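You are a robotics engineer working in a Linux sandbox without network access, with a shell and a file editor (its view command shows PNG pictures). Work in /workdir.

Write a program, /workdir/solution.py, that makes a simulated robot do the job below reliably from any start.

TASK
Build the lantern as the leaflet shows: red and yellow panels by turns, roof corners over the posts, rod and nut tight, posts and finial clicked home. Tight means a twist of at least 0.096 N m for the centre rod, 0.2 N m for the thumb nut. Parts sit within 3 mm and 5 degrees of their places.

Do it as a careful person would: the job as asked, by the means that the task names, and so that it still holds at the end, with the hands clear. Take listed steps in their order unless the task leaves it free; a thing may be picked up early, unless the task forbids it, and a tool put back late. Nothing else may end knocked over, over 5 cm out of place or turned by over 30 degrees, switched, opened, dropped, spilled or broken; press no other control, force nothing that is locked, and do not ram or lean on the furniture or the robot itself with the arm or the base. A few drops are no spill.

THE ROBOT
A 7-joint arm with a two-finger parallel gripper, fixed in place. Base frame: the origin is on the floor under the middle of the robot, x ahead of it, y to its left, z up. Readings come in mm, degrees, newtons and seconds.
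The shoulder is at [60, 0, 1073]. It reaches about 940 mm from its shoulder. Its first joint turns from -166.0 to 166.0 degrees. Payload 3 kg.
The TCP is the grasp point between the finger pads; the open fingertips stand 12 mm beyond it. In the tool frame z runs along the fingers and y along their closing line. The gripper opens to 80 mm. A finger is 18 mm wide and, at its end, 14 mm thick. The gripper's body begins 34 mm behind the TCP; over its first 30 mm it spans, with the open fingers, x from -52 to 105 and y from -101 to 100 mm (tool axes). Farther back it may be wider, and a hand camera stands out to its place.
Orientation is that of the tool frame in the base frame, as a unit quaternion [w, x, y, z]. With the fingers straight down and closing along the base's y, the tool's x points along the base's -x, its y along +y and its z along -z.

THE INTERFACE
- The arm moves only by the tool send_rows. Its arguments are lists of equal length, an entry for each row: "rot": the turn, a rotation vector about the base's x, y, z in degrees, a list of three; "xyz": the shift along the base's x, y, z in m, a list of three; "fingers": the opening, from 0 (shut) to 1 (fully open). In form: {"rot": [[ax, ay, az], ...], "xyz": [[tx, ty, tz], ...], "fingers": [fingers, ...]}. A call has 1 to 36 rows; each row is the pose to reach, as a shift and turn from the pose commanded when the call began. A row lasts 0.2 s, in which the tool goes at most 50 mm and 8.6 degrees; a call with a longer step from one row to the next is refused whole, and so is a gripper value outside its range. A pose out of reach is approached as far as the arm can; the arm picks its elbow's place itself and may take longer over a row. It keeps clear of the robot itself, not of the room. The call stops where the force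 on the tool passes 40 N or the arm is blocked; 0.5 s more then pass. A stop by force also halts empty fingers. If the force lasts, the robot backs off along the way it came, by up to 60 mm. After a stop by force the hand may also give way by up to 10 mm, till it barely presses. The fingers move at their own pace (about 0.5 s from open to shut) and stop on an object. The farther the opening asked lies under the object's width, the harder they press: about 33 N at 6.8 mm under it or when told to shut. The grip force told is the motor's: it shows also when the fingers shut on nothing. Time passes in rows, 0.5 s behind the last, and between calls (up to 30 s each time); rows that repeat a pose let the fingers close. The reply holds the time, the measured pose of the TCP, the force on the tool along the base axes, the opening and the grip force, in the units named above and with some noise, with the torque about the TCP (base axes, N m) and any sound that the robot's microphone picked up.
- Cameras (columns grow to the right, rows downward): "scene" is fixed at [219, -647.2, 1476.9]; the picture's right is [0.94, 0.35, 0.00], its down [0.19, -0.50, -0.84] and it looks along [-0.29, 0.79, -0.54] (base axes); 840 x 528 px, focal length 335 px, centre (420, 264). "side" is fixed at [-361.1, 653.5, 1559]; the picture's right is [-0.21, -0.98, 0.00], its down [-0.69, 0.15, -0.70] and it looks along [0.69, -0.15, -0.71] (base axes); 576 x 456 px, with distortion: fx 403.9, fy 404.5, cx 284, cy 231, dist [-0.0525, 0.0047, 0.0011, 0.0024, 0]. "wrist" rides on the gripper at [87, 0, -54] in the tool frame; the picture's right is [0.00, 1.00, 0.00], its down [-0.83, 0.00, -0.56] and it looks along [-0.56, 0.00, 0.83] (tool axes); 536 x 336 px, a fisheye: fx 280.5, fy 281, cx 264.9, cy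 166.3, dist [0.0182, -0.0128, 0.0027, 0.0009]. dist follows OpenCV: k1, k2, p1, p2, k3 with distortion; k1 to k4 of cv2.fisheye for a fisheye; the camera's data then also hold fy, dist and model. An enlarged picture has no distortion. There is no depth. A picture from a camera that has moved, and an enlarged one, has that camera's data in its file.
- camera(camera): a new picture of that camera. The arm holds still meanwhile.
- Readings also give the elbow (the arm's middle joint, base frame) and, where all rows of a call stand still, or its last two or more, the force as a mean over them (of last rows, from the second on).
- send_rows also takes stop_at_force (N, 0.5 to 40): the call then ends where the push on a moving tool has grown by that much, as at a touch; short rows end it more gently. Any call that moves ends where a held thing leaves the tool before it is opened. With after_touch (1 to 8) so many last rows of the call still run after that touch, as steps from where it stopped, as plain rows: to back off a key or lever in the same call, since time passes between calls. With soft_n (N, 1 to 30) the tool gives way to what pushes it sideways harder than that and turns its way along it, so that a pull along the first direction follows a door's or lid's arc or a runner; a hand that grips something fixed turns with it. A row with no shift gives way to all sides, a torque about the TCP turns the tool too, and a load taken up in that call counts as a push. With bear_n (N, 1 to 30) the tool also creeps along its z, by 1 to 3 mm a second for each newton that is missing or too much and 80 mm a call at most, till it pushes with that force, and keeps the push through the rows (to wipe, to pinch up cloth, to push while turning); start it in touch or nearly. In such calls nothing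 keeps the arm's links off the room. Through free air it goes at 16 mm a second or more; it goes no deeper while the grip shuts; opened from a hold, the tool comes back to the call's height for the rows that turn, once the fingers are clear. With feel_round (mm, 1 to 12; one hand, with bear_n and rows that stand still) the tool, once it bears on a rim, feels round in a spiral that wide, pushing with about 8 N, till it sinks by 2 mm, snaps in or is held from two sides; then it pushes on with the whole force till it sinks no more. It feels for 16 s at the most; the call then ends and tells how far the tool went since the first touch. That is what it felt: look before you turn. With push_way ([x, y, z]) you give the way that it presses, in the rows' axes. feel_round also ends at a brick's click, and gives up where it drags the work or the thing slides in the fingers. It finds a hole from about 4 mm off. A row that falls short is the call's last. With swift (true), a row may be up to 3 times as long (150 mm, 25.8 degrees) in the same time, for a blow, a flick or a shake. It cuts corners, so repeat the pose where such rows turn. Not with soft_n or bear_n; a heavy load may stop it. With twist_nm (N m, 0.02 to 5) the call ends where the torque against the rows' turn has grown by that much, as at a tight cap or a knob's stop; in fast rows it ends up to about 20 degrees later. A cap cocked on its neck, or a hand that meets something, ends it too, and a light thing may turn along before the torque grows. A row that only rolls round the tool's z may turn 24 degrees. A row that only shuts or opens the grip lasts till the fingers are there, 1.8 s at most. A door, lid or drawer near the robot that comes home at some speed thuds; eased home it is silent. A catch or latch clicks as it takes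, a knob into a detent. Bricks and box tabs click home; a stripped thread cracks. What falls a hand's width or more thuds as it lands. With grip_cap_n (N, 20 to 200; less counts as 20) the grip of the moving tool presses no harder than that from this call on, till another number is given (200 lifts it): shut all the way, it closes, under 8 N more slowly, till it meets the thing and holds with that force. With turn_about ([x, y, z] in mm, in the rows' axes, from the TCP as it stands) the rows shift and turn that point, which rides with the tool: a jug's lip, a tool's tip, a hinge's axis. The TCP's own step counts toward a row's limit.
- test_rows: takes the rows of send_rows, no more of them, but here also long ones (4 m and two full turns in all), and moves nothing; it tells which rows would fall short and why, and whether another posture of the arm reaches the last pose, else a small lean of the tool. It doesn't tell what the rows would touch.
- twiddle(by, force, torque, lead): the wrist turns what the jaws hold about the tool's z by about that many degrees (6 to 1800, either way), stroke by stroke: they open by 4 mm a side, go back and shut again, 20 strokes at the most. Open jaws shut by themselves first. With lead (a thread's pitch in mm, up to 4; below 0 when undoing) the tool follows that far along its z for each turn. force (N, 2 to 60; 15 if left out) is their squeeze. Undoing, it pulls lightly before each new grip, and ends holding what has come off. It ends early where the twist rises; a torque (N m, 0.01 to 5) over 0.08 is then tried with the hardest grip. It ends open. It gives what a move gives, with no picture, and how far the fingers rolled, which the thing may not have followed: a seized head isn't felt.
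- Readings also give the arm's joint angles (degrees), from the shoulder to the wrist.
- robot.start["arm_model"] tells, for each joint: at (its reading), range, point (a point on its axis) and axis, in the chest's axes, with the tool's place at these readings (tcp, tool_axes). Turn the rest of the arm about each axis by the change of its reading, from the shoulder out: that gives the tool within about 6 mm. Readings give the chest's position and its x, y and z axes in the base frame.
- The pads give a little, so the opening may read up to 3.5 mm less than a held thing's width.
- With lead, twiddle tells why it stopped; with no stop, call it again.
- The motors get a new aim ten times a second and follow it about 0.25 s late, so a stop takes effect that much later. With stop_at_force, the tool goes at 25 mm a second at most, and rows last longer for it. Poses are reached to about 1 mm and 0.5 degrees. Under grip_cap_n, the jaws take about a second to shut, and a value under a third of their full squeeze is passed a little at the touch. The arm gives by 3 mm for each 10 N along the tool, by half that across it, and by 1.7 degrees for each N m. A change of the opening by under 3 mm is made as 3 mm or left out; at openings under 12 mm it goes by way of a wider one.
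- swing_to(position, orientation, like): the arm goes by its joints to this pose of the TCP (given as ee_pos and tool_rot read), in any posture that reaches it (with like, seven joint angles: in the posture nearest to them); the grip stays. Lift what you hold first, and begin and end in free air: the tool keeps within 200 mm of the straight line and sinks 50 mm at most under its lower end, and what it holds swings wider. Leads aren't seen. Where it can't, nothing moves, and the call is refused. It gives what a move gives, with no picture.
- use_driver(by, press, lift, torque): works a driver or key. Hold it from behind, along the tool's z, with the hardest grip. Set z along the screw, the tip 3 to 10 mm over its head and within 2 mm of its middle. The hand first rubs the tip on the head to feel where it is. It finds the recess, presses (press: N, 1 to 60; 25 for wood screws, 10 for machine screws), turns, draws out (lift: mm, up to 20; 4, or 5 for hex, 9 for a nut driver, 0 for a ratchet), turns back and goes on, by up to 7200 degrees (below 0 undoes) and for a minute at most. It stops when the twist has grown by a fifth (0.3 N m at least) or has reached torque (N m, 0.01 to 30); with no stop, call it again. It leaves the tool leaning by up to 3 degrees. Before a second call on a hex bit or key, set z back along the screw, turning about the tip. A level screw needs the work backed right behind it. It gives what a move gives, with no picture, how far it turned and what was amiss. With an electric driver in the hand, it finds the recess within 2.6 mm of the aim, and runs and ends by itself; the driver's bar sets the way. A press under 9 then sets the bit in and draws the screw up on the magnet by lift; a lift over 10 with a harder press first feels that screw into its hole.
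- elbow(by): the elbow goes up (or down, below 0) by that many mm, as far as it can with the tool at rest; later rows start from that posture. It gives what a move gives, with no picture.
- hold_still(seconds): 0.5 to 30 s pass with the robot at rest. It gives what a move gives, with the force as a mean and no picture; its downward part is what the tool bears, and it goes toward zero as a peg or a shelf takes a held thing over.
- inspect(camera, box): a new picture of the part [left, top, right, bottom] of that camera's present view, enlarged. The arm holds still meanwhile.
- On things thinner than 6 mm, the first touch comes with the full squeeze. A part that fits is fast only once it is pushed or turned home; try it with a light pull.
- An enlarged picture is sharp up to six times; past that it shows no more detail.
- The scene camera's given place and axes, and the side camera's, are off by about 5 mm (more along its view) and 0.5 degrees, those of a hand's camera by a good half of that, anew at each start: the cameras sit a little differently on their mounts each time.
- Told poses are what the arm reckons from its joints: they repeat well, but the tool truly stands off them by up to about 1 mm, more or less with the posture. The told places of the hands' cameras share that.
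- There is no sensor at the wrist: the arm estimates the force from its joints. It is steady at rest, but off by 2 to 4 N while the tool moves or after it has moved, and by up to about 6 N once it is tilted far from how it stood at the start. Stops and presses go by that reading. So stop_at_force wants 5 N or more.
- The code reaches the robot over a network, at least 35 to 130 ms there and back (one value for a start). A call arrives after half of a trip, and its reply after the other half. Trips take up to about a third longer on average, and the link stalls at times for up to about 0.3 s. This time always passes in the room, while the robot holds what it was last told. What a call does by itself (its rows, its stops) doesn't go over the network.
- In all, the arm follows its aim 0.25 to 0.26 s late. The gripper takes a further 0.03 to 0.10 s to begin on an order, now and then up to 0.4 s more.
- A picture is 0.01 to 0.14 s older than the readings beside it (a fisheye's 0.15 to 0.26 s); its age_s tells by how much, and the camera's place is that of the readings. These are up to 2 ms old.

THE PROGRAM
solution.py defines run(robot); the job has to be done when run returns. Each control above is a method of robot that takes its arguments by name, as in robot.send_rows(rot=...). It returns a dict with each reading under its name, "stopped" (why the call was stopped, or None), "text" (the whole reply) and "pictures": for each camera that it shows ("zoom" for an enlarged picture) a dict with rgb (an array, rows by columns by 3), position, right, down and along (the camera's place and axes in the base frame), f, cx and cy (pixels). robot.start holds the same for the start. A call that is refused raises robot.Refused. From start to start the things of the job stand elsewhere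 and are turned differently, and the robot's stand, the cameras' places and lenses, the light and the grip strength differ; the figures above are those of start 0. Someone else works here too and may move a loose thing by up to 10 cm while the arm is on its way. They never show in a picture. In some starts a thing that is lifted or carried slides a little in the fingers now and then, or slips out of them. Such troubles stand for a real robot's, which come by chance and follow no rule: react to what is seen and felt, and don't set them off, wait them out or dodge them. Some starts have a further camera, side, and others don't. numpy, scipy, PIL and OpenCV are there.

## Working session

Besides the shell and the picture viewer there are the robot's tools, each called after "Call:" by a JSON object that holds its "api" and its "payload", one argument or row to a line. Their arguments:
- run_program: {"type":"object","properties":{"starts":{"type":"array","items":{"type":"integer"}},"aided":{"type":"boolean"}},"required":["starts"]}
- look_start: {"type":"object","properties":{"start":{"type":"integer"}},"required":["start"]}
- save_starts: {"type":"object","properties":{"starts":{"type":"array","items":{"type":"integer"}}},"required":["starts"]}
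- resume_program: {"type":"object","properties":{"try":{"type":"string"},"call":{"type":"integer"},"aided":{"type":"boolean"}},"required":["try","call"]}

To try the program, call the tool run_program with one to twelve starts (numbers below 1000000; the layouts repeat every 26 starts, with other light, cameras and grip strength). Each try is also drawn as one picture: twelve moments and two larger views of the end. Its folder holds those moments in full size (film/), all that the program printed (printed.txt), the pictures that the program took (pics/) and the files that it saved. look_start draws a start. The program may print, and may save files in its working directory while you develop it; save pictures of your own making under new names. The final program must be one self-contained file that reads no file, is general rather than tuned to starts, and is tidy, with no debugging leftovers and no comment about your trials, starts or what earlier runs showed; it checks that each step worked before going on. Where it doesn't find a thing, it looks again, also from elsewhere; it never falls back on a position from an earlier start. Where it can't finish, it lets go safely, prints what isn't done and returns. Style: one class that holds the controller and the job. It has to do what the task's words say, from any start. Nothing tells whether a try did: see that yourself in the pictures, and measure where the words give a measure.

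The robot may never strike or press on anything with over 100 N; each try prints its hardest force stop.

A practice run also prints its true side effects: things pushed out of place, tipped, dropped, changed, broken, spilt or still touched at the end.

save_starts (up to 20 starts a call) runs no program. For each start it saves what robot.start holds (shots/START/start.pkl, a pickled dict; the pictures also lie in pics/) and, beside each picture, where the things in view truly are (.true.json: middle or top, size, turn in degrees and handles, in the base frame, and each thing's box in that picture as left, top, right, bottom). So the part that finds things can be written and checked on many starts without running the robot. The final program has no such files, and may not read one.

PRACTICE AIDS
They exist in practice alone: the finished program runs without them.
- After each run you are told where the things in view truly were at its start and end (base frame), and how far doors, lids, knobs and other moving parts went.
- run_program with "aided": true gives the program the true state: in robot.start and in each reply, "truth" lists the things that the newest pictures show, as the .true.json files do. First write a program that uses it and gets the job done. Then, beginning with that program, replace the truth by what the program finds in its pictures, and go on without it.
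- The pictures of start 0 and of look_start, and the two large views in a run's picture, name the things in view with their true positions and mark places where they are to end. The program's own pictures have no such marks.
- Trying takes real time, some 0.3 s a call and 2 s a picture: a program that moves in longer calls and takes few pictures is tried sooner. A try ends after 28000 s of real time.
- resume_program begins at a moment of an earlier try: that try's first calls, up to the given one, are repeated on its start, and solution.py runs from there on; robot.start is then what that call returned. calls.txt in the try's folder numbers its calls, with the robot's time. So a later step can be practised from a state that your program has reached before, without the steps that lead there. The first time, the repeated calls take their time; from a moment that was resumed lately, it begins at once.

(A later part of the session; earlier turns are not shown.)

```bash
cd /workdir && cat src/a_geo.py src/b_shapes.py src/b2_handling.py
```

```text
"""Builds the six-sided lantern of the leaflet.

The wrist camera finds every part by its colour and measures it by fitting its outline.
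Each part is then picked, measured again in the fingers, fitted, and checked in its place.
Lengths are in mm and angles in degrees; a pose is a 4 x 4 matrix.
"""
from types import SimpleNamespace

import cv2
import numpy as np
from numpy.linalg import inv, norm
from scipy.spatial.transform import Rotation

UP = np.array([0.0, 0.0, 1.0])


# ---------------------------------------------------------------- poses

def pose(at=(0, 0, 0), turn=(0, 0, 0)):
    """The pose at a place, turned by a rotation vector."""
    matrix = np.eye(4)
    matrix[:3, :3] = Rotation.from_rotvec(turn, degrees=True).as_matrix()
    matrix[:3, 3] = at
    return matrix


def turn_of(matrix):
    return Rotation.from_matrix(matrix[:3, :3]).as_rotvec(degrees=True)


def spin(angle):
    return pose(turn=(0, 0, angle))


def raised(matrix, height):
    return pose(height * UP) @ matrix


def moved(matrix, points):
    return np.asarray(points, float) @ matrix[:3, :3].T + matrix[:3, 3]


def unit(vector):
    return vector / (norm(vector, axis=-1, keepdims=True) + 1e-12)


def heading(angle):
    angle = np.radians(angle)
    return np.stack([np.cos(angle), np.sin(angle), np.zeros_like(angle)], -1)


def bearing(vector):
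    return np.degrees(np.arctan2(vector[1], vector[0]))


def tilt_of(matrix):
    return np.degrees(np.arccos(np.clip(matrix[2, 2], -1, 1)))


def apart(one, other):
    """The level distance between two poses."""
    return norm(one[:2, 3] - other[:2, 3])


def hand_pose(at, yaw=0, lean=0):
    """Fingers down, the camera looking along yaw; a lean above 0 lowers the camera's side."""
    return pose(at, (0, 0, yaw)) @ pose(turn=(0, 180 - lean, 0))


def grid(radius, step):
    """Level points that fill a circle round the origin."""
    points = np.stack(np.meshgrid(*[np.arange(-radius, radius + 1, step)] * 2, [0.0]), -1).reshape(-1, 3)
    return points[norm(points, axis=1) <= radius]


def ramp(value, low, high):
    return np.clip((value - low) / (high - low), 0, 1)


# ---------------------------------------------------------------- solids

def block(middle, size, turn=(0, 0, 0)):
    return pose(middle, turn), np.array(size) / 2, False


def drum(radius, low, high, at=(0, 0, 0)):
    return pose(at + UP * (low + high) / 2), np.array([radius, radius, (high - low) / 2]), True


def prism(radius, low, high):
    """A six-sided prism with a corner on x."""
    size = (radius, radius * 3 ** 0.5, high - low)
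    return [block(UP * (low + high) / 2, size, (0, 0, angle)) for angle in (0, 60, 120)]


def placed(matrix, solids):
    return [(matrix @ frame, half, is_round) for frame, half, is_round in solids]


def distances(points, solids):
    """How far each point lies outside the solids (below 0 inside)."""
    nearest = np.full(len(points), np.inf)
    for frame, half, is_round in solids:
        local = np.abs((points - frame[:3, 3]) @ frame[:3, :3])
        if is_round:
            over = np.stack([np.hypot(local[:, 0], local[:, 1]), local[:, 2]], 1) - half[1:]
        else:
            over = local - half
        gap = norm(np.maximum(over, 0), axis=1) + np.minimum(over.max(1), 0)
        nearest = np.minimum(nearest, gap)
    return nearest


def skin(solids, pitch):
    """Points spread over the faces of the solids."""
    points = []
    for frame, half, is_round in solids:
        steps = [np.linspace(-1, 1, int(2 * h / pitch) + 2) for h in half]
        mesh = np.stack(np.meshgrid(*steps), -1).reshape(-1, 3)
        mesh = mesh[np.abs(mesh).max(1) == 1]
        if is_round:
            mesh[:, :2] /= np.maximum(norm(mesh[:, :2], axis=1, keepdims=True), 1)
        points.append(moved(frame, mesh * half))
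    return np.vstack(points)


def hidden(eye, points, solids):
    """Which points lie behind the solids, seen from the eye."""
    covered = np.zeros(len(points), bool)
    for frame, half, is_round in solids:
        half = half - 0.3
        start = (points - frame[:3, 3]) @ frame[:3, :3]
        way = (eye - points) @ frame[:3, :3] + 1e-9
        ends = (-half - start) / way, (half - start) / way
        enter, leave = np.minimum(*ends).max(1), np.maximum(*ends).min(1)
        if is_round:
            speed = (way[:, :2] ** 2).sum(1)
            middle = -(start * way)[:, :2].sum(1) / speed
            miss = ((start + middle[:, None] * way)[:, :2] ** 2).sum(1)
            chord = np.sqrt(np.maximum(half[0] ** 2 - miss, 0) / speed)
            enter, leave = np.maximum(enter, middle - chord), np.minimum(leave, middle + chord)
        covered |= np.maximum(enter, 0) < np.minimum(leave, 1)
    return covered


# ---------------------------------------------------------------- the hand and the parts

BASE_HEIGHT = 34.0
TRAY_HEIGHT = 8.0
SOCKET_CIRCLE = 78.0
GROOVE_CIRCLE = 67.55
CORNERS = range(0, 360, 60)
ROW = np.array([(0, y, 0) for y in range(-125, 126, 50)], float)

PALM = [block((0, 0, -49), (38, 202, 26)), block((0, 0, -88), (48, 202, 54)),
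        block((-41, 0, -66), (24, 40, 36)), block((92, 0, -69), (26, 28, 24), (0, -34, 0)),
        block((55, 0, -85), (62, 12, 10), (0, -24, 0))]
ARM_SKIN = np.vstack([skin(PALM, 6), skin([block((0, 0, -135), (76, 190, 40)), drum(50, -270, -115)], 14)])


def fingers(opening):
    return [solid for side in (-1, 1) for solid in (
        block((0, side * (opening / 2 + 7.3), 1), (18, 14.6, 21)),
        block((0, side * (opening / 2 + 13), -23), (21, 26, 28)))]


def hand_skin(opening):
    return np.vstack([ARM_SKIN, skin(fingers(opening), 5)])


def line(start, end, pitch=4.0):
    """Points along an edge, each with the edge's direction."""
    start, end = np.array(start, float), np.array(end, float)
    count = max(2, int(norm(end - start) / pitch))
    share = (np.arange(count)[:, None] + 0.5) / count
    return np.hstack([start + share * (end - start), np.tile(unit(end - start), (count, 1))])


def ring(radius, height, at=(0, 0, 0), angles=np.arange(7.5, 360, 15)):
    return np.hstack([at + radius * heading(angles) + height * UP, heading(angles + 90)])


def loop(corners, pitch=4.0):
    return np.vstack([line(a, b, pitch) for a, b in zip(corners, np.roll(corners, -1, 0))])


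def shifted_edges(matrix, edges):
    return np.hstack([moved(matrix, edges[:, :3]), edges[:, 3:] @ matrix[:3, :3].T])


def sixfold(edges):
    return np.vstack([shifted_edges(spin(angle), np.vstack(edges)) for angle in CORNERS])


def shape(colour, spins, solids=(), edges=(), profile=(), rims=(), rack=()):
    """A part's model, its foot at the origin. It looks the same when turned about z by any of
    the spins. A turned part gives its profile as (radius, height) and the indices of crisp rims."""
    spans = [(r0, h0, r1, h1, np.zeros(3)) for (r0, h0), (r1, h1) in zip(profile, profile[1:]) if h1 - h0 >= 1]
    solids = [*solids, *(drum(min(r0, r1), h0, h1) for r0, h0, r1, h1, _ in spans)]
    points = skin(solids, 7)
    low, high = points.min(0), points.max(0)
    border = np.array([22, 22, 0])
    cloud = np.random.default_rng(0).uniform(low - border, high + border, (20000, 3))
    cloud = cloud[distances(cloud, rack) > 0]
    beside = distances(cloud * (1, 1, 0), solids)
    return SimpleNamespace(
        colour=colour, spins=spins, solids=solids, spans=spans, skin=points, rack=rack,
        edges=np.vstack([*edges, *(ring(*profile[k]) for k in rims)]),
        inside=cloud[distances(cloud, solids) < -1][:96], around=cloud[(beside > 8) & (beside < 22)][:96],
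        middle=(low + high) / 2, radius=norm(points - (low + high) / 2, axis=1).max())


def combined(parts, colour="", spins=(0,), rack=()):
    """One model of several upright parts, each given as its model and its pose."""
    whole = shape(colour, spins, [solid for model, where in parts for solid in placed(where, model.solids)],
                  [shifted_edges(where, model.edges) for model, where in parts], rack=rack)
    whole.spans = [(*span[:4], where[:3, 3]) for model, where in parts for span in model.spans]
    return whole


def base_shape():
    groove = [(GROOVE_CIRCLE + x, y, BASE_HEIGHT) for x, y in ((-2.3, -28.5), (2.3, -28.5), (2.3, 28.5), (-2.3, 28.5))]
    side = line(98 * heading(0) + BASE_HEIGHT * UP, 98 * heading(60) + BASE_HEIGHT * UP, 8)
    socket = ring(7.75, BASE_HEIGHT, (SOCKET_CIRCLE, 0, 0))
    return shape("wood", CORNERS, prism(98, 0, BASE_HEIGHT), [sixfold([side, socket, loop(moved(spin(30), groove), 6)])])


def frame_shape():
    solids = [block(5 * UP, (156, 10.5, 10), (0, 0, a)) for a in CORNERS[:3]] + [drum(14, 0, 10)]
    for a in CORNERS:
        solids += [block(GROOVE_CIRCLE * heading(a + 30) + 5 * UP, (14, 78, 10), (0, 0, a + 30)),
                   drum(12, 0, 10, SOCKET_CIRCLE * heading(a))]
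    corner = (SOCKET_CIRCLE, 0, 0)
    edges = [ring(5.8, 10, corner), ring(12, 10, corner, np.linspace(-70, 70, 8))]
    for side in (-1, 1):
        bar = moved(spin(30), [(GROOVE_CIRCLE + 7 * side, y, 10) for y in (-25, 25)])
        edges += [line(*bar, 5), line((18, 5.25 * side, 10), (60, 5.25 * side, 10), 5)]
    return shape("wood", CORNERS, solids, [sixfold(edges), ring(5.5, 10)])


def roof_shape():
    solids = prism(104, 0, 7) + prism(75, 7, 13) + prism(50, 13, 21) + prism(30, 21, 30)
    eave = line(104 * heading(0) + 7 * UP, 104 * heading(60) + 7 * UP, 5)
    return shape("red", CORNERS, solids, [sixfold([eave]), ring(4.5, 48)], [(16, 34), (16, 48)], [1])


def panel_shape(colour):
    edges = [loop([(x, y, z) for x, z in ((-28, 0), (28, 0), (28, 132), (-28, 132))]) for y in (-2, 2)]
    edges += [line((x, -1.6, z), (x, 1.6, z), 0.5) for x in (-28, 28) for z in (0, 132)]
    return shape(colour, (0, 180), [block(66 * UP, (56, 4, 132))], edges)


def leaflet_shape():
    corners = [(0, -210, 0), (300, -210, 0), (300, 210, 0), (0, 210, 0)]
    return shape("pale", (0,), [block((150, 0, -2), (300, 420, 4))], [loop(corners, 10)])


ROUND = range(0, 360, 15)
SHAPES = {
    "base": base_shape(),
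    "rod": shape("brass", ROUND, edges=[ring(8.1, 0)], rims=[1, 2, 5], rack=[block(14 * UP, (44, 44, 28))],
                 profile=[(8, 0), (8, 109.5), (6, 115), (3.8, 115), (3.8, 197.8), (3, 200)]),
    "lamp": shape("pale", ROUND, edges=[ring(9.4, 74.5)], profile=[(19, 0), (19, 18), (18, 18), (18, 74.5)], rims=[0, 1, 3]),
    "post": shape("red", ROUND, rims=[1, 2, 3, 4],
                  profile=[(6, 0), (7.4, 2), (7.4, 134.7), (3.9, 134.7), (3.9, 141.8), (1.9, 144.4)]),
    "red panel": panel_shape("red"),
    "yellow panel": panel_shape("yellow"),
    "frame": frame_shape(),
    "roof": roof_shape(),
    "nut": shape("brass", ROUND, edges=[ring(4.3, 13)], profile=[(14.5, 0), (14.5, 12.5)], rims=[0, 1]),
    "finial": shape("red", ROUND, edges=[ring(4.2, 0)], rims=[0, 1, 6],
                    profile=[(9, 0), (9, 9.8), (6, 13), (10, 17.2), (11.5, 20), (10.6, 26.5), (3.9, 33)]),
    "leaflet": leaflet_shape(),
}
SHAPES["post row"] = combined([(SHAPES["post"], pose(place)) for place in ROW], "red", (0, 180),
                              [block(10.5 * UP, (40, 290, 21))])
SHAPES["panel row"] = combined([(SHAPES["red panel"], pose(place)) for place in ROW], "red or yellow", (0, 180),
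                               [block(10 * UP, (76, 290, 20))])


def outline(model, eye):
    """The model's edges and, where it is turned, its contour from an eye in the model's axes. Each has
    an anchor that it moves with: a contour's lies on the axis, as a width is a poor measure of distance."""
    edges, anchors, below = [model.edges], [model.edges[:, :3]], None
    for r0, h0, r1, h1, foot in model.spans:
        toward, slope = (eye - foot) * (1, 1, 0), (r1 - r0) / (h1 - h0)
        cosine = (r0 + slope * (eye[2] - foot[2] - h0)) / (norm(toward) + 1e-9)
        angle, contour = np.degrees(np.arccos(np.clip(cosine, -1, 1))), []
        for side in (-1, 1):
            out = heading(bearing(toward) + side * angle)
            if abs(cosine) < 1:
                contour.append(line(foot + r0 * out + h0 * UP, foot + r1 * out + h1 * UP, np.clip((h1 - h0) / 10, 1, 4)))
            if below and below[:2] == (r0, h0) and slope < below[2]:
                arc = np.arange(min(angle, below[3]) + 4, max(angle, below[3]), 8)
                contour.append(ring(r0, h0, foot, bearing(toward) + side * arc))
        edges += contour
        anchors += [foot * (1, 1, 0) + points[:, :3] * UP for points in contour]
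        below = r1, h1, slope, angle
    return np.hstack([np.vstack(edges), np.vstack(anchors)])


def handling(width, grasps, hover, gates, pitch, guides=("base",), spare=14, lift=30, aside=0, racked=False,
             twist=0.0, clicks=False):
    """How a kind of part is taken and fitted.

    width: between the fingers; spare: the opening beyond that; grasps: (cost, the tool's pose on the part);
    racked: whether a rack holds it; lift: to get it free; guides: the built parts that show its seat;
    aside: how far it has to be held out of their way; hover: above its seat, clear of them;
    gates: heights that it only gets below once it is in line; pitch: between tries at a gate, along
    and across the fingers; twist: the torque that makes it tight; clicks: whether it clicks home."""
    return SimpleNamespace(**locals())


def axial_grasps(height, leans, back=0, cost=0.1):
    return [(cost * abs(lean), hand_pose(height * UP, 0, lean) @ pose(-back * UP)) for lean in leans]


PANEL_GRASPS = [(0.1 * abs(lean) + 2 * (height - 124), hand_pose((-np.sign(lean) * 13, 0, height), 0, lean))
                for lean in (-32, -24, 24, 32) for height in (124, 128)]
PANEL_HANDLING = handling(4, PANEL_GRASPS, 30, [15], (1.0, 0.8), racked=True)
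HANDLING = {
    "rod": handling(8, axial_grasps(180, (0, 6, 12), cost=0.5), 30, [9.8], (1.2, 1.0), lift=36, racked=True, twist=0.096),
    "lamp": handling(36, axial_grasps(65, (55, -64), 3), 212, [194, 103], (3, 3), spare=18, aside=170),
    "post": handling(15, axial_grasps(122, (0, 10, 20, 30, 38, -10, -20, -30)), 35, [14.5], (1.5, 1.0),
                     spare=12, racked=True, clicks=True),
    "red panel": PANEL_HANDLING,
    "yellow panel": PANEL_HANDLING,
    "frame": handling(10.5, [(0, hand_pose((40, 0, 12)))], 96, [80, 6.5], (1.5, 1.5), ("post", "rod"), aside=170),
    "roof": handling(30.5, [(0, hand_pose(46 * UP, yaw)) for yaw in (0, 30)], 86, [35.5, 13], (0.7, 0.7),
                     ("frame", "rod"), spare=18, aside=270),
    "nut": handling(29, axial_grasps(14.5, (0,)), 44, [22], (0.6, 0.6), ("roof", "rod"), twist=0.2),
    "finial": handling(23, axial_grasps(22, (0, 20, -20, 38, -38, 48, -48, 58, -58), 6), 30, [6], (0.7, 0.7),
                       ("roof", "rod", "nut"), clicks=True),
}

# The leaflet's steps: each kind of part and its seats on the base.
GROOVE = pose((GROOVE_CIRCLE, 0, 16), (0, 0, 90))
STEPS = [
    ("rod", [pose(BASE_HEIGHT * UP)]),
    ("lamp", [pose(BASE_HEIGHT * UP)]),
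    ("post", [pose(SOCKET_CIRCLE * heading(angle) + 16 * UP) for angle in CORNERS]),
    ("red panel", [spin(angle) @ GROOVE for angle in (30, 150, 270)]),
    ("yellow panel", [spin(angle) @ GROOVE for angle in (90, 210, 330)]),
    ("frame", [pose(150.4 * UP)]),
    ("roof", [pose(160.7 * UP)]),
    ("nut", [pose(208.7 * UP)]),
    ("finial", [pose(224.3 * UP)]),
]
THREAD_LEAD = 1.25
THREAD_LENGTH = 7.5
NEAR_TRIES = np.vstack([(0, 0, 0), heading(np.array([0, 180, 60, 240, 120, 300])),
                        2 * heading(np.array([0, 180])), 1.8 * heading(np.array([30, 210, 150, 330, 90, 270])),
                        3 * heading(np.array([0, 180])), 2.7 * heading(np.array([20, 200, 160, 340, 60, 240, 120, 300]))])
```

```bash
cd /workdir && cat src/c_sight.py
```

```text
# ---------------------------------------------------------------- pictures

LENS = pose((87, 0, -54.3), (0, -34.21, 0)) @ spin(90)


def project(view, points):
    """The pixels at which a view shows the points."""
    x, y, z = np.moveaxis((points - view.camera[:3, 3]) @ view.camera[:3, :3], -1, 0)
    if view.fisheye is None:
        scale = 1 / np.maximum(z, 1.0)
    else:
        off_axis = np.hypot(x, y) + 1e-9
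        angle = np.arctan2(off_axis, z)
        scale = angle * np.polyval([*view.fisheye[::-1], 1], angle ** 2) / off_axis
    return np.stack([x * scale, y * scale], -1) * view.focal + view.centre


def within(view, pixels, border=3):
    return ((pixels > border) & (pixels < np.array(view.image.shape[1::-1]) - 1 - border)).all(-1)


def sample(image, pixels):
    """The image's values at a table of pixels."""
    pixels = pixels.astype(np.float32)
    return cv2.remap(image, pixels[..., 0], pixels[..., 1], cv2.INTER_LINEAR, borderMode=cv2.BORDER_REPLICATE)


def tint(image):
    """Redness and yellowness, free of brightness."""
    level = np.log(image + 4)
    return level[..., :2] - level[..., 1:]


def likeness(views, colour, masked=()):
    """Each view with how well its pixels match a colour, from 0 to 1; -1 on the fingers and the masked solids."""
    maps = []
    for view in views:
        red, yellow = np.moveaxis(tint(view.image) - view.cast, -1, 0)
        matches = {
            "red": ramp(red, 0.45, 0.7) * ramp(red - yellow, 0, 0.25),
            "brass": ramp(yellow, 0.55, 0.85) * ramp(yellow - red, 0.1, 0.3),
            "yellow": ramp(yellow, 0.42, 0.55) * ramp(yellow - red, 0.15, 0.3) * ramp(yellow, 1.3, 1.0),
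            "wood": ramp(red, 0.26, 0.34) * ramp(red, 0.8, 0.62) * ramp(yellow, 0.52, 0.4),
            "pale": ramp(red + yellow, 0.48, 0.36) * ramp(view.image[..., 1], 45, 70),
            "warm": ramp(red + yellow, 0.3, 0.4),
        }
        match = np.max([matches[name] for name in colour.split(" or ")], 0).astype(np.float32)
        for solid in [*view.hand[:4], *masked]:
            pixels = np.clip(project(view, skin([solid], 20)), -9999, 9999)
            cv2.fillConvexPoly(match, cv2.convexHull(pixels.round().astype(np.int32)), -1)
        maps.append((view, match))
    return maps


def colour_share(maps, points):
    """For each row of points, their mean likeness, lessened where they were hardly seen."""
    total = seen = 0
    for view, match in maps:
        pixels = project(view, points)
        column, row = np.moveaxis(np.clip(pixels + 0.5, 0, np.array(match.shape[::-1]) - 1).astype(int), -1, 0)
        value = np.where(within(view, pixels), match[row, column], -1)
        total, seen = total + np.maximum(value, 0).sum(-1), seen + (value >= 0).sum(-1)
    return total / np.maximum(seen, 0.4 * len(maps) * points.shape[-2])


def contrasts(level):
    """Colour levels weighted so that a change of hue counts for more than a shadow."""
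    shade = level.mean(-1, keepdims=True)
    return np.concatenate([0.77 * shade, 2.45 * (level - shade)], -1)


def doubled(x, y):
    """A direction at twice its angle, so that opposite directions are the same."""
    return np.stack([x * x - y * y, 2 * x * y], -1)


def edge_field(image):
    """For each pixel, the doubled direction across the edge there, as long as the edge is clear."""
    down, across = np.gradient(contrasts(np.log(image + 12)), axis=(0, 1))
    strength = np.sqrt((down ** 2 + across ** 2).sum(2, keepdims=True)) + 1e-6
    return (doubled(across, down).sum(2) / (strength * (strength + 0.08))).astype(np.float32)


def nearest_edges(view, pixels, normals, reach):
    """For each expected edge, the offset of the edge that the view shows and the trust in it."""
    offsets = np.arange(-reach - 1, reach + 1.1, 0.5)
    across = pixels[:, None] + offsets[:, None] * normals[:, None]
    along = normals[:, None, ::-1] * (1, -1)
    values = sum(sample(view.image, across + step * along) for step in (-1.5, 0, 1.5)) / 3
    slope = values[:, 2:] - values[:, :-2]
    steepness, contrast = norm(slope, axis=2), norm(contrasts(slope / (values[:, 1:-1] + 12)), axis=2)[:, 1:-1]
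    before, here, after, offsets = steepness[:, :-2], steepness[:, 1:-1], steepness[:, 2:], offsets[2:-2]
    merit = np.sqrt(contrast) * np.exp(-0.8 * (offsets / reach) ** 2) * ((here >= before) & (here > after))
    best = np.arange(len(merit)), merit.argmax(1)
    fine = 0.25 * (before - after)[best] / np.minimum((before - 2 * here + after)[best], -1e-6)
    return offsets[best[1]] + np.clip(fine, -0.5, 0.5), ramp(contrast[best], 0.02, 0.07) * (merit[best] > 0)


def importance(sights):
    """For each point of the outline, its share in pinning down all the ways in which the model may move."""
    slopes = np.abs(np.hstack([(motion * normals).sum(2) for *_, normals, motion in sights]))
    shares = (slopes / (slopes.mean(1, keepdims=True) + 0.1)).sum(0) + 0.2
    return shares / shares.sum()


def rough_matches(sights, count):
    """A few moves, in units of their spread, that put much of the outline on edges. Random moves are
    tried; the best that differ are then each improved by ever finer ones."""
    dice = np.random.default_rng(0)
    motions = np.concatenate([sight[3] for sight in sights], 1)
    typical = np.percentile(norm(motions, axis=(0, 2)), 70)
    shares = np.split(importance(sights)[:, None], np.cumsum([len(sight[1]) for sight in sights]))

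    def merits(moves, share):
        total, flat = 0, moves.reshape(-1, count)
        for (view, pixels, normals, motion), weights in zip(sights, shares):
            field = cv2.GaussianBlur(view.edges, (0, 0), np.clip(share * typical / 8, 0.5, 8))
            found = sample(field, pixels + np.tensordot(flat, motion, 1))
            total = total + np.tensordot(found, weights * doubled(*normals.T), 2)
        return (total - 0.001 * (flat ** 2).sum(1)).reshape(moves.shape[:-1])

    moves = dice.normal(size=(2000, count)) * dice.uniform(0.2, 1.2, (2000, 1))
    moves, best = moves[np.argsort(-merits(moves, 1))[:400]], []
    while len(best) < 8 and len(moves):
        best.append(moves[0])
        moves = moves[norm(np.tensordot(moves - moves[0], motions, 1), axis=2).max(1) > 0.5 * typical]
    best = np.array(best)
    for share in (0.3, 0.15, 0.07):
        moves = best[:, None] + share * dice.normal(size=(len(best), 80, count)) * np.linspace(0, 1.3, 80)[:, None]
        merit = merits(moves, share)
        best = moves[np.arange(len(best)), merit.argmax(1)]
    return best[np.argsort(-merit.max(1))]


def fit_outline(views, model, start, spread, about=None, others=(), mount_spread=(0,) * 6):
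    """Moves a model until its outline lies on the edges that the views show.

    spread: how far off the start may be, as a shift and a turn in the axes of the pose `about`.
    others: solids that may hide it. mount_spread: the same for the camera on its mount.
    Gives the pose, the share of the outline that is seen, the share of that which lies on edges
    (support), and the camera's correction."""
    about = pose(start[:3, 3]) if about is None else about
    ways = np.diag(np.array([*spread, *mount_spread], float))
    ways = ways[ways.any(1)]

    def where(state):
        return about @ pose(state[:3], state[3:6]) @ inv(about) @ start

    def shown(state, view, points):
        mount = view.camera @ pose(state[6:9], state[9:]) @ inv(view.camera)
        return project(view, moved(inv(mount) @ where(state), points))

    def sights_at(state):
        """For each view: the pixels of the visible outline, its normals, and how each way moves it."""
        sights, part = [], where(state)
        for view in views:
            eye = view.camera[:3, 3]
            edges = outline(model, moved(inv(part), eye))
            edges = edges[within(view, shown(state, view, edges[:, :3]))]
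            edges = edges[~hidden(eye, moved(part, edges[:, :3]), [*placed(part, model.solids), *view.hand, *others])]
            if len(edges):
                pixels, anchors = shown(state, view, edges[:, :3]), shown(state, view, edges[:, 6:])
                normals = unit(shown(state, view, edges[:, :3] + 0.2 * edges[:, 3:6]) - pixels)[:, ::-1] * (-1, 1)
                motion = np.array([(shown(state + way / 100, view, edges[:, 6:]) - anchors) * 100 for way in ways])
                sights.append((view, pixels, normals, motion))
        return sights if sum(len(sight[1]) for sight in sights) >= 12 else []

    def polished(move):
        """The move refined by robust least squares, and the share of the outline that then lies on edges."""
        for reach in (4, 3):
            sights = sights_at(move @ ways)
            if not sights:
                return move, 0.0
            slopes = np.hstack([(motion * normals).sum(2) for *_, normals, motion in sights])
            miss, trust = np.hstack([nearest_edges(*sight[:3], reach) for sight in sights])
            step = np.zeros(len(ways))
            for _ in range(6):
                weighted = slopes * trust / (1 + (miss - step @ slopes) ** 2) ** 2 / 4
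                step = np.linalg.solve(weighted @ slopes.T + np.eye(len(ways)), weighted @ miss - move)
            move = move + step
        return move, importance(sights) @ ((np.abs(miss - step @ slopes) < 1.2) & (trust > 0.3))

    sights = sights_at(np.zeros(12))
    tries = [polished(move) for move in [np.zeros(len(ways)), *rough_matches(sights, len(ways))[:4]]] if sights else []
    move, _ = max(tries, key=lambda entry: entry[1] - 0.004 * entry[0] @ entry[0], default=(np.zeros(len(ways)), 0))
    move, support = polished(move)
    state = move @ ways
    seen = max((len(sight[1]) for sight in sights), default=0) / len(outline(model, 1000 * heading(0)))
    return SimpleNamespace(pose=where(state), support=support, seen=seen, mount=pose(state[6:9], state[9:]))


def colour_places(maps, model, rests, places, count):
    """The poses, each a rest shifted to one of the places, that best match the model's colour."""
    scored = []
    for rest in rests:
        kept, inside, around = places, moved(rest, model.inside), moved(rest, model.around)
        for points, limit in ((3, 8000), (12, 1500), (96, 300)):
            share = colour_share(maps, kept[:, None] + inside[:points])
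            if points > 3:
                share -= 0.8 * colour_share(maps, kept[:, None] + around[:points])
            best = np.argsort(-share)[:limit]
            kept, share = kept[best], share[best]
        scored += [(value, place, rest) for value, place in zip(share, kept) if value > 0.08]
    chosen, spacing, ends = [], 0.6 * min(model.radius, 40), [0 * UP, 2 * model.middle]
    for _, place, rest in sorted(scored, key=lambda entry: -entry[0]):
        candidate = rest.copy()
        candidate[:3, 3] += place
        if len(chosen) < count and all(norm(moved(candidate - other, ends), axis=1).max() > spacing for other in chosen):
            chosen.append(candidate)
    return chosen
```

```bash
cd /workdir && cat src/d_class.py
```

```text
# ---------------------------------------------------------------- the robot and the job

FULL_STRETCH = 715.0
# What is looked for on the table, with the match that counts as a find. The hand keeps clear of the leaflet's stand.
LEAST_SCORE = {"leaflet": 0.45, "roof": 0.45, "frame": 0.45, "post row": 0.4, "panel row": 0.35,
               "rod": 0.4, "lamp": 0.45, "nut": 0.5, "finial": 0.5}


class LanternBuilder:
    """Drives the arm and builds the lantern. A step that goes wrong raises RuntimeError."""

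    def __init__(self, robot):
        self.robot = robot
        self.shoulder = np.add(robot.start["chest position"], robot.start["arm_model"]["point"][1])
        self.mount = np.eye(4)
        self.cast = np.zeros(2)
        self.table = None
        self.base = None
        self.things = []
        self.racks = []
        self.held = None
        self.hold = None
        self.origin = None
        self.clicked = False
        self.to_do = [kind for kind, seats in STEPS for _ in seats]
        self.read(robot.start)
        self.aim = self.tool
        self.opening = 80.0
        self.wide_view = self.view_of(robot.start["pictures"]["wrist"])

    # ------------------------------------------------------------ moving

    def read(self, reply):
        w, x, y, z = reply["tool_rot"]
        self.tool = pose(reply["ee_pos"], Rotation.from_quat([x, y, z, w]).as_rotvec(degrees=True))
        self.width = reply["gripper_width"]
        self.clicked = self.clicked or any(sound in (reply.get("heard") or "") for sound in ("snap", "click"))
        self.reply = reply
        return reply

    def rows(self, poses):
        return dict(rot=[turn_of(goal @ inv(self.aim)).tolist() for goal in poses],
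                    xyz=[((goal - self.aim)[:3, 3] / 1000).tolist() for goal in poses],
                    fingers=[float(np.clip(self.opening / 80, 0, 1))] * len(poses))

    def send(self, poses, **options):
        """Sends the tool through the poses. False where it was stopped or fell short."""
        for first in range(0, len(poses), 21):
            chunk = poses[first:first + 21]
            reply = self.read(self.robot.send_rows(**self.rows(chunk), **options))
            if reply["stopped"] or "short" in reply["text"]:
                self.aim = self.tool
                if self.held and "left the tool" in reply["text"]:
                    self.lose()
                return False
            self.aim = chunk[-1]
        return True

    def lose(self):
        """Notes that the held part has gone from the fingers, and where that was."""
        part, self.held = self.held, None
        part.pose = self.tool @ self.hold
        self.opening = HANDLING[part.kind].width + 10
        raise RuntimeError(f"the {part.kind} slipped out of the fingers")

    def posture(self, tool):
        """The tool's turn about the vertical from straight ahead of the arm, and its lean."""
        relative = spin(-bearing(tool[:3, 3] - self.shoulder)) @ tool @ inv(hand_pose((0, 0, 0)))
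        *_, z, w = Rotation.from_matrix(relative[:3, :3]).as_quat()
        yaw = (2 * np.degrees(np.arctan2(z, w)) + 135) % 360 - 135
        return np.array([*turn_of(relative @ spin(-yaw))[:2], yaw])

    def path(self, start, goal, step=40.0, turn_step=7.0):
        """Poses along a straight line, turning the way that keeps the last joint in its range."""
        first, last = self.posture(start), self.posture(goal)
        way = (goal - start)[:3, 3]
        line_points = start[:3, 3] - self.shoulder + np.linspace(0, 1, 11)[:, None] * way
        sweep = 10 * np.abs(np.diff(bearing(line_points.T))).max()
        count = int(max(norm(way) / step, (norm(last - first) + sweep) / turn_step)) + 1
        poses = []
        for share in np.arange(1, count + 1) / count:
            at, (*lean, yaw) = start[:3, 3] + share * way, first + share * (last - first)
            poses.append(pose(at, (0, 0, bearing(at - self.shoulder))) @ pose(turn=(*lean, 0)) @ hand_pose((0, 0, 0), yaw))
        return poses

    def move(self, goal, step=40.0, **options):
        return self.send(self.path(self.aim, goal, step) + [goal], **options)

    def grip(self, opening):
        self.opening = opening
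        self.send([self.aim] * 4)

    def stretch(self, tool):
        """How far the wrist is from the shoulder."""
        arm = (tool[:3, 3] - self.shoulder) @ tool[:3, :3]
        return np.hypot(arm[2] - 207, norm(arm[:2]) - 88)

    def in_reach(self, tool):
        """The pose, drawn toward the robot as far as the arm needs."""
        while self.stretch(tool) > FULL_STRETCH and norm(tool[:2, 3] - self.shoulder[:2]) > 400:
            tool = pose(-3 * heading(bearing(tool[:3, 3] - self.shoulder))) @ tool
        return tool

    def can_pass(self, waypoints):
        """Whether the arm's joints can follow the waypoints from where it is."""
        poses = [step for start, goal in zip([self.aim, *waypoints], waypoints)
                 for step in self.path(start, goal, 400, 60)]
        return "would fall short" not in self.robot.test_rows(**self.rows(poses[:36]))

    # ------------------------------------------------------------ keeping clear

    def solids(self, *without):
        """The racks and all things but those named and the one held."""
        things = [thing for thing in self.things if not any(thing is other for other in (*without, self.held))]
        return self.racks + [solid for thing in things for solid in placed(thing.pose, thing.model.solids)]

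    @staticmethod
    def clearance(points, solids, ground):
        """How far the points keep from the solids and from the ground, up to 30 mm."""
        low, high = points.min(0) - 30, points.max(0) + 30
        least = min(30.0, low[2] + 30 - ground)
        for solid in solids:
            middle, extent = solid[0][:3, 3], np.abs(solid[0][:3, :3]) @ solid[1]
            if (middle + extent > low).all() and (middle - extent < high).all():
                near = points[(np.abs(points - middle) < extent + 30).all(1)]
                least = min(least, distances(near, [solid]).min(initial=30))
        return least

    def above_things(self, tool):
        """The pose, raised as far as the empty hand needs to be well clear."""
        while self.clearance(moved(tool, hand_skin(80)), self.solids(), self.table) < 25:
            tool = self.in_reach(raised(tool, 15))
        return tool

    def route(self, goal):
        """Waypoints to the goal through free air: straight, or else over the things, as low as may be."""
        load = hand_skin(max(self.opening, self.width))
        if self.held:
            load = np.vstack([load, moved(self.hold, self.held.model.skin)])
        solids, ground = self.solids(), self.table + TRAY_HEIGHT

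        def room(tool):
            return self.clearance(moved(tool, load), solids, ground)

        def clear(start, end, margin):
            return all(room(tool) >= margin for tool in self.path(start, end, 12))

        start = self.aim
        if clear(start, goal, 18):
            return [goal]
        for height in np.arange(max(start[2, 3], goal[2, 3]), self.table + 520, 20):
            up, over = (self.in_reach(raised(end, height - end[2, 3])) for end in (start, goal))
            if (min(room(up), room(over)) >= 18 and clear(up, over, 18)
                    and clear(start, up, min(8, room(start) - 1)) and clear(over, goal, min(8, room(goal) - 1))):
                return [up, over, goal]
        raise RuntimeError("there is no clear way")

    def travel(self, goal):
        """Goes to the goal through free air. A held part goes down among other things by feel."""
        waypoints = self.route(goal) if self.table else [goal]
        if self.held and len(waypoints) > 1 and waypoints[-2][2, 3] > goal[2, 3] + 5:
            self.pass_through(waypoints[:-1])
            if not self.move(goal, 10, stop_at_force=12):
                raise RuntimeError(f"the {self.held.kind} met something")
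        else:
            self.pass_through(waypoints)

    def pass_through(self, waypoints):
        goal = waypoints[-1]
        poses = [step for start, end in zip([self.aim, *waypoints], waypoints) for step in [*self.path(start, end), end]]
        if not self.send(poses + [goal]):
            raise RuntimeError("the arm did not get through")
        if norm((self.tool - goal)[:3, 3]) > 1.5 or norm(turn_of(self.tool @ inv(goal))) > 1:
            self.aim = self.tool
            self.move(goal)

    def stances(self, part, where, grasp, rise, opening, best_yaw=20, slack=0):
        """The usable tool poses for a grasp of the part at a pose, as (cost, spin), best first."""
        solids, options = self.solids(part), []
        ground = min(moved(where, part.model.skin)[:, 2].min(), self.table + TRAY_HEIGHT)
        for angle in part.model.spins:
            tool = where @ spin(angle) @ grasp
            lean_side, lean_out, yaw = self.posture(tool)
            stretch = max(self.stretch(tool), self.stretch(raised(tool, rise))) - slack
            if stretch > FULL_STRETCH or not -105 < yaw < 195 or np.hypot(lean_side, lean_out) > 68 + slack:
                continue
            room = self.clearance(moved(tool, hand_skin(opening)), solids, -np.inf) + slack
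            arm_room = self.clearance(moved(tool, ARM_SKIN), [], ground) + slack
            if room > 1.5 and arm_room > 8 and moved(tool, skin(fingers(opening), 30))[:, 2].min() + slack > ground:
                cost = 40 / min(room, 15) + 40 / arm_room + 3 * ramp(stretch, 685, FULL_STRETCH) + abs(yaw - best_yaw) / 100
                options.append((cost, angle))
        return sorted(options)

    # ------------------------------------------------------------ looking

    def view_of(self, picture):
        axes = Rotation.from_matrix(np.stack([picture["right"], picture["down"], picture["along"]], 1))
        self.tool[:3, :3] = axes.as_matrix() @ LENS[:3, :3].T
        image = cv2.GaussianBlur(picture["rgb"].astype(np.float32), (0, 0), 0.8)
        return SimpleNamespace(
            tool=self.tool, camera=self.tool @ LENS @ self.mount, cast=self.cast, image=image, edges=edge_field(image),
            focal=np.array([picture["f"], picture.get("fy", picture["f"])]),
            centre=np.array([picture["cx"], picture["cy"]]) - 0.5,
            fisheye=picture["dist"] if picture.get("model") == "fisheye" else None,
            hand=placed(self.tool, fingers(self.width) + PALM[:1]))

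    def look(self):
        return self.view_of(self.robot.camera(camera="wrist")["pictures"]["wrist"])

    def look_at(self, points, margin=8.0):
        """An enlarged picture of the points, with a margin in mm."""
        wide = SimpleNamespace(**{**vars(self.wide_view), "camera": self.tool @ LENS @ self.mount})
        size = np.array(wide.image.shape[1::-1])
        pixels = np.clip(project(wide, points), 0, size)
        scale = wide.focal[0] / norm(points.mean(0) - wide.camera[:3, 3])
        span = int(max(np.ptp(pixels, axis=0).max() + 2 * margin * scale, 95 * scale, 60))
        if span > size.min():
            return self.look()
        corner = np.clip((pixels.min(0) + pixels.max(0) - span) / 2, 0, size - span).astype(int)
        reply = self.robot.inspect(camera="wrist", box=[*corner.tolist(), *(corner + span).tolist()])
        return self.view_of(reply["pictures"]["zoom"])

    def viewpoint(self, target, yaw, lean, distance):
        """The pose from which the camera has the target in the middle; yaw is from straight ahead."""
        tool = hand_pose(target, bearing(target - self.shoulder) + yaw, lean)
        return self.in_reach(tool @ pose(-moved(LENS, (0, -0.07 * distance, distance))))

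    def fit(self, views, thing, spread, parts=(), **options):
        """The pose, in the views, of a thing or of a whole made of these parts."""
        others = self.solids(thing, *parts)
        if self.held and self.held is not thing:
            others += placed(self.tool @ self.hold, self.held.model.solids)
        return fit_outline(views, thing.model, thing.pose, spread, others=others, **options)

    def search(self, kind, views, rests, places, spread=(5, 5, 1, 0, 0, 4), without=None):
        """The best match for a kind of thing in the views, resting in one of the ways at one of the places."""
        model = SHAPES[kind]
        alike = [thing for thing in self.things if thing is not without and thing.kind != "leaflet"
                 and thing.model.colour in model.colour]
        maps = likeness(views, model.colour, [s for thing in alike for s in placed(thing.pose, thing.model.solids)])
        best = SimpleNamespace(kind=kind, model=model, pose=None, seat=None, score=0.0)
        for start in colour_places(maps, model, rests, places, 8):
            others = self.solids(without) + placed(start, model.rack)
            found = fit_outline(views, model, start, spread, others=others)
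            inside, around = (colour_share(maps, moved(found.pose, p)) for p in (model.inside, model.around))
            score = found.support * (inside - 0.5 * around) * ramp(found.seen, 0.1, 0.35)
            if score > best.score:
                best.pose, best.score = found.pose, score
        return best

    def overview(self, azimuth, radius=400.0, lean=5.0):
        height = self.table + 430 if self.table else self.shoulder[2] + 100
        self.travel(hand_pose(self.shoulder * (1, 1, 0) + radius * heading(azimuth) + height * UP, azimuth, lean))
        return self.look()

    def floor_plan(self, step):
        """A grid of all places that the arm could get at."""
        places = grid(950, step)
        return places[norm(places, axis=1) > 330] + self.shoulder * (1, 1, 0)

    def table_places(self, views, without=None):
        """The places that the views show on the table top and that no known thing covers."""
        places = self.floor_plan(4)
        places = places[norm(places[:, :2] - self.base.pose[:2, 3], axis=1) < 640]
        circle = 40 * heading(np.arange(0, 360, 45)) + self.table * UP
        places = places[colour_share(likeness(views, "warm"), places[:, None] + circle) > 0.35]
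        things = [s for thing in self.things if thing is not without for s in placed(thing.pose, thing.model.solids)]
        return places[distances(places + (self.table + 12) * UP, things) > 0]

    def find_base(self):
        """Sweeps round from where the hand is till the base shows, and measures it."""
        self.things = []
        here = np.clip(np.round(bearing(self.tool[:3, 3] - self.shoulder) / 30) * 30, 0, 60)
        rests = [pose(height * UP, (0, 0, angle)) for angle in range(0, 60, 12)
                 for height in self.shoulder[2] - np.arange(220, 450, 16)]
        views = [self.overview(here)]
        for azimuth in sorted({30, 60, 0, 90, -30, -60} - {here}, key=lambda a: abs(a - (here + 35) / 2)):
            views.append(self.overview(azimuth))
            base = self.search("base", views, rests, self.floor_plan(10), (8, 8, 8, 0, 0, 5))
            if base.score > 0.45:
                self.base, self.table, base.seat = base, base.pose[2, 3], np.eye(4)
                self.things.append(base)
                return self.calibrate()
        raise RuntimeError("the base was not found")

    def calibrate(self):
        """Looks at the base from all sides to learn how the camera sits on the hand."""
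        views, top, mount = [], moved(self.base.pose, BASE_HEIGHT * UP), self.mount
        for yaw, lean in ((-90, 0), (0, -25), (0, 0), (0, 20), (90, 0), (180, 0)):
            self.travel(self.viewpoint(top, yaw, lean, 250 + 2 * max(lean, 0)))
            views.append(self.look_at(moved(self.base.pose, self.base.model.edges[:, :3])))
        for spread, slack in (((5, 5, 5, 0, 0, 2), (2.5, 2.5, 2.5, 0.4, 0.4, 0.4)), ((2, 2, 2, 0, 0, 1), (1, 1, 1, 0.3, 0.3, 0.3))):
            found = self.fit(views, self.base, spread, mount_spread=slack)
            self.base.pose, mount = found.pose, mount @ found.mount
            for view in views:
                view.camera = view.camera @ found.mount
        if found.support < 0.6:
            raise RuntimeError("the base could not be measured")
        self.table, self.mount = self.base.pose[2, 3], mount

    def ahead(self):
        return bearing(self.base.pose[:3, 3] - self.shoulder)

    def table_view(self, side, lean=5.0):
        """A wide view of the table, from so many degrees beside the base."""
        distance = apart(self.base.pose, pose(self.shoulder))
        return self.overview(self.ahead() + side, distance - (180 - abs(side) if lean > 0 else 100), lean)

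    def survey(self, kinds):
        """Finds the things of these kinds, with further views where one doesn't show."""
        views = [self.table_view(side) for side in (33, 0, -27)]
        if len(self.things) == 1:
            wood = project(views[1], moved(self.base.pose, self.base.model.inside * 0.5 + 20 * UP))
            self.cast[:] = np.clip(np.median(sample(tint(views[1].image), wood[None])[0], 0) - (0.45, 0.24), -0.12, 0.12)
        further = [15, -15, 48, -42]
        for kind in kinds:
            spread = (15, 15, 2, 0, 0, 4) if kind == "leaflet" else (5, 5, 1, 0, 0, 2 if "row" in kind else 6)
            thing = self.search(kind, views, self.rests(kind), self.table_places(views), spread)
            while thing.score < LEAST_SCORE[kind] and further:
                views.append(self.table_view(further.pop(0), -5))
                thing = self.search(kind, views, self.rests(kind), self.table_places(views), spread)
            if thing.score >= LEAST_SCORE[kind]:
                self.racks += placed(thing.pose, thing.model.rack)
                self.things += self.unracked(thing, views) if "row" in kind else [thing]

    def rests(self, kind):
        """The ways in which a kind of thing is laid out."""
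        tray = (self.table + TRAY_HEIGHT) * UP
        if kind == "leaflet":
            return [pose((self.table + 2) * UP, (0, 0, self.ahead() + a)) @ pose(turn=(0, -60, 0)) for a in range(-40, 41, 8)]
        if kind == "finial":
            return [pose(tray)] + [pose(tray + height * UP, (0, 0, a)) @ pose(turn=(0, tilt, 0))
                                   for a in range(0, 360, 30) for tilt, height in ((83, 9), (60, 0))]
        spins = SHAPES[kind].spins
        angles = self.ahead() + np.arange(-30, 31, 3) if "row" in kind else [0] if spins is ROUND else range(0, spins[1], 6)
        return [pose(tray + (6.5 if kind == "frame" else 0) * UP, (0, 0, angle)) for angle in angles]

    def unracked(self, row, views):
        """The six parts of a row."""
        parts = []
        for place in ROW:
            kind, where = "post", row.pose @ pose(place)
            if row.kind == "panel row":
                top = moved(where, [(x, 0, z) for x in range(-20, 21, 8) for z in (120, 125, 130)])
                kind = max(("red", "yellow"), key=lambda colour: colour_share(likeness(views, colour), top)) + " panel"
            parts.append(SimpleNamespace(kind=kind, model=SHAPES[kind], pose=where, seat=None))
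        return parts
```

```bash
cd /workdir && cat src/e_job.py
```

```text
    # ------------------------------------------------------------ picking and carrying

    def loose(self, kind):
        return [thing for thing in self.things if thing.kind == kind and thing.seat is None]

    def locate(self, part):
        """Finds a loose part anew from two sides: where it was, or else farther round."""
        centre = moved(part.pose, part.model.middle)
        centre[2] = self.table + TRAY_HEIGHT + min(part.model.middle[2], centre[2] - self.table - TRAY_HEIGHT)
        others = [s for thing in self.things if thing is not part for s in placed(thing.pose, thing.model.solids)]
        lean = 1.5 * HANDLING[part.kind].racked
        for reach, distance in ((12, 250), (130, 330), (330, 430)):
            corners = centre + (reach + part.model.radius) * np.vstack([np.eye(3), -np.eye(3)])
            views = []
            for yaw in (-30, 50):
                self.travel(self.above_things(self.viewpoint(centre, yaw, -8, distance)))
                views.append(self.look_at(corners))
            places = grid(reach, 3) + centre * (1, 1, 0)
            places = places[distances(places + (self.table + 12) * UP, others) > 0]
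            found = self.search(part.kind, views, self.rests(part.kind), places, (3, 3, 1, lean, lean, 6), part)
            if found.score > 0.42:
                part.pose = found.pose
                if part.kind == "finial":
                    part.pose = self.fit(views, part, (1, 1, 1, 5, 5, 5), about=pose(moved(part.pose, part.model.middle))).pose
                return
        raise RuntimeError(f"the {part.kind} was not found")

    def seatings(self, part, seat, grasp, slack=0):
        """The ways to turn the part on its seat that leave the hand room, as (cost, spin)."""
        way = HANDLING[part.kind]
        return self.stances(part, self.base.pose @ seat, grasp, way.hover, way.width + 8, 140 if way.twist else 20, slack)

    def plan(self, part, seat):
        """A grasp of the part, and its spin, that suit both where it lies and its seat."""
        way = HANDLING[part.kind]
        for slack in (0, 2):
            options = []
            for cost, grasp in way.grasps:
                picks = self.stances(part, part.pose, grasp, way.lift, way.width + way.spare, slack=slack)
                puts = self.seatings(part, seat, grasp, slack) if picks else []
                options += [(cost + a + b, grasp, pick, put) for a, pick in picks[:4] for b, put in puts[:8]]
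            for _, grasp, pick, put in sorted(options, key=lambda option: option[0])[:50]:
                there, home = part.pose @ spin(pick) @ grasp, self.base.pose @ seat @ spin(put) @ grasp
                if self.can_pass([raised(there, way.lift), there, raised(there, way.lift), raised(home, way.hover), home]):
                    return spin(pick), grasp
        raise RuntimeError(f"the arm finds no way to take the {part.kind}")

    def pick(self, part, seat):
        """Takes the part and lifts it."""
        way = HANDLING[part.kind]
        turn, grasp = self.plan(part, seat)
        self.opening = way.width + way.spare
        self.travel(self.in_reach(raised(part.pose @ turn @ grasp, 50)))
        view = self.look_at(moved(part.pose, part.model.skin))
        lean = 0.6 if way.racked else 0.1
        found = self.fit([view], part, (2, 2, 0.3, lean, lean, 1.5))
        if found.support < 0.45:
            raise RuntimeError(f"the {part.kind} is not where it was")
        part.pose = self.origin = found.pose @ turn
        there = part.pose @ grasp
        self.move(raised(there, 30))
        if not self.move(there, stop_at_force=12):
            raise RuntimeError(f"the fingers met something at the {part.kind}")
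        self.grip(0)
        self.held, self.hold, self.clicked = part, inv(self.tool) @ part.pose, False
        self.hold[1, 3] -= moved(self.hold, grasp[:3, 3])[1]
        self.check_grip()
        if not self.move(raised(there, way.lift), 15, stop_at_force=20):
            raise RuntimeError(f"the {part.kind} is stuck")
        self.check_grip()

    def check_grip(self):
        width = HANDLING[self.held.kind].width
        if self.width < 1.5:
            self.lose()
        if not max(width - 4, width / 2) < self.width < width + 2.5:
            raise RuntimeError(f"the {self.held.kind} is badly held")

    def measure_hold(self):
        """Measures how the held part sits in the fingers, where it may have slid or turned."""
        self.check_grip()
        part, held = self.held, self.tool @ self.hold
        views = [self.look_at(moved(held, part.model.skin), 12)]
        if part.model.middle[2] > 60:
            views.append(self.look_at(held[None, :3, 3]))
        turns = [(0, angle, 0) for angle in (0, -5, 5, -10, 10, -16, 16)]
        turns += [(0, 0, angle) for angle in (-9, 9, -18, 18) if part.kind == "roof"]
        tries = []
        for turn in turns:
            part.pose = self.tool @ pose(turn=turn) @ self.hold
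            found = self.fit(views, part, (1.5, 0.4, 3, 0.3, 2, 4 if part.kind == "roof" else 0.3), about=self.tool)
            change = inv(self.tool) @ found.pose @ inv(self.hold)
            tries.append((found.support - 0.006 * norm(turn_of(change)) - 0.006 * norm(change[:3, 3]), found))
        _, best = max(tries, key=lambda entry: entry[0])
        if best.support < 0.5:
            raise RuntimeError(f"the {part.kind} has shifted in the fingers")
        part.pose, self.hold = best.pose, inv(self.tool) @ best.pose

    def guides(self, way):
        """The built parts that show a seat, and their model as one."""
        parts = [thing for thing in self.things if thing.kind in way.guides and thing.seat is not None]
        return parts, combined([(part.model, part.seat) for part in parts])

    def measure_lantern(self, way, spread, reach=0, least_shift=0):
        """Follows the base, and what is built on it, where it has slid. False where it doesn't show."""
        parts, model = self.guides(way)
        view = self.look_at(moved(self.base.pose, model.edges[:, :3]), 2 * spread + reach)
        starts = [SimpleNamespace(kind="lantern", model=model, pose=pose(shift) @ self.base.pose) for shift in grid(reach, 30)]
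        found = max((self.fit([view], start, (spread, spread, 0.5, 0, 0, 0.7 * spread), parts) for start in starts),
                    key=lambda found: found.support * ramp(found.seen, 0, 0.2))
        if found.support < 0.5:
            return False
        if norm(moved(found.pose - self.base.pose, 50 * np.eye(3)), axis=1).max() >= least_shift:
            for thing in self.things:
                if thing.seat is not None:
                    thing.pose = found.pose @ thing.seat
        return True

    def watch_lantern(self, way, yaw=0):
        """Looks at the lantern from high up, and finds it again if it has been moved. A big part is held
        aside meanwhile; as that view is a poor one, only a clear shift counts."""
        height = np.median(self.guides(way)[1].edges[:, 2])
        aside = way.aside if self.held else 0
        for _ in range(3):
            lookout = self.viewpoint(moved(self.base.pose, height * UP), yaw, -15, 480 - 1.1 * height)
            side = np.sign((self.tool - lookout)[:3, 3] @ lookout[:3, 1]) or 1
            self.travel(self.in_reach(lookout @ pose((0, side * aside, 0))))
            if self.measure_lantern(way, 3, least_shift=4.5 if aside else 0):
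                return
            if not self.measure_lantern(way, 12, reach=120):
                break
        raise RuntimeError("the lantern was not found")

    def present(self, seat, yaw):
        """Brings the held part over its seat, measuring both. Gives the seat, turned to suit the arm."""
        part, way = self.held, HANDLING[self.held.kind]
        self.watch_lantern(way, yaw)
        self.measure_hold()
        seats = (seat @ spin(angle) for _, angle in self.seatings(part, seat, inv(self.hold), slack=3))
        seat = next((seat for seat in seats if self.can_pass([raised(self.home(seat), way.hover), self.home(seat)])), None)
        if seat is None:
            raise RuntimeError(f"the arm finds no way to fit the {part.kind}")
        self.travel(raised(self.home(seat), way.hover))
        self.check_grip()
        if not way.aside:
            self.measure_lantern(way, 1)
            if part.model.spins is ROUND:
                self.measure_hold()
            self.move(raised(self.home(seat), way.hover), 10, stop_at_force=12)
        return seat

    def home(self, seat):
        """The tool's pose with the held part on the seat."""
        return self.base.pose @ seat @ inv(self.hold)
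```

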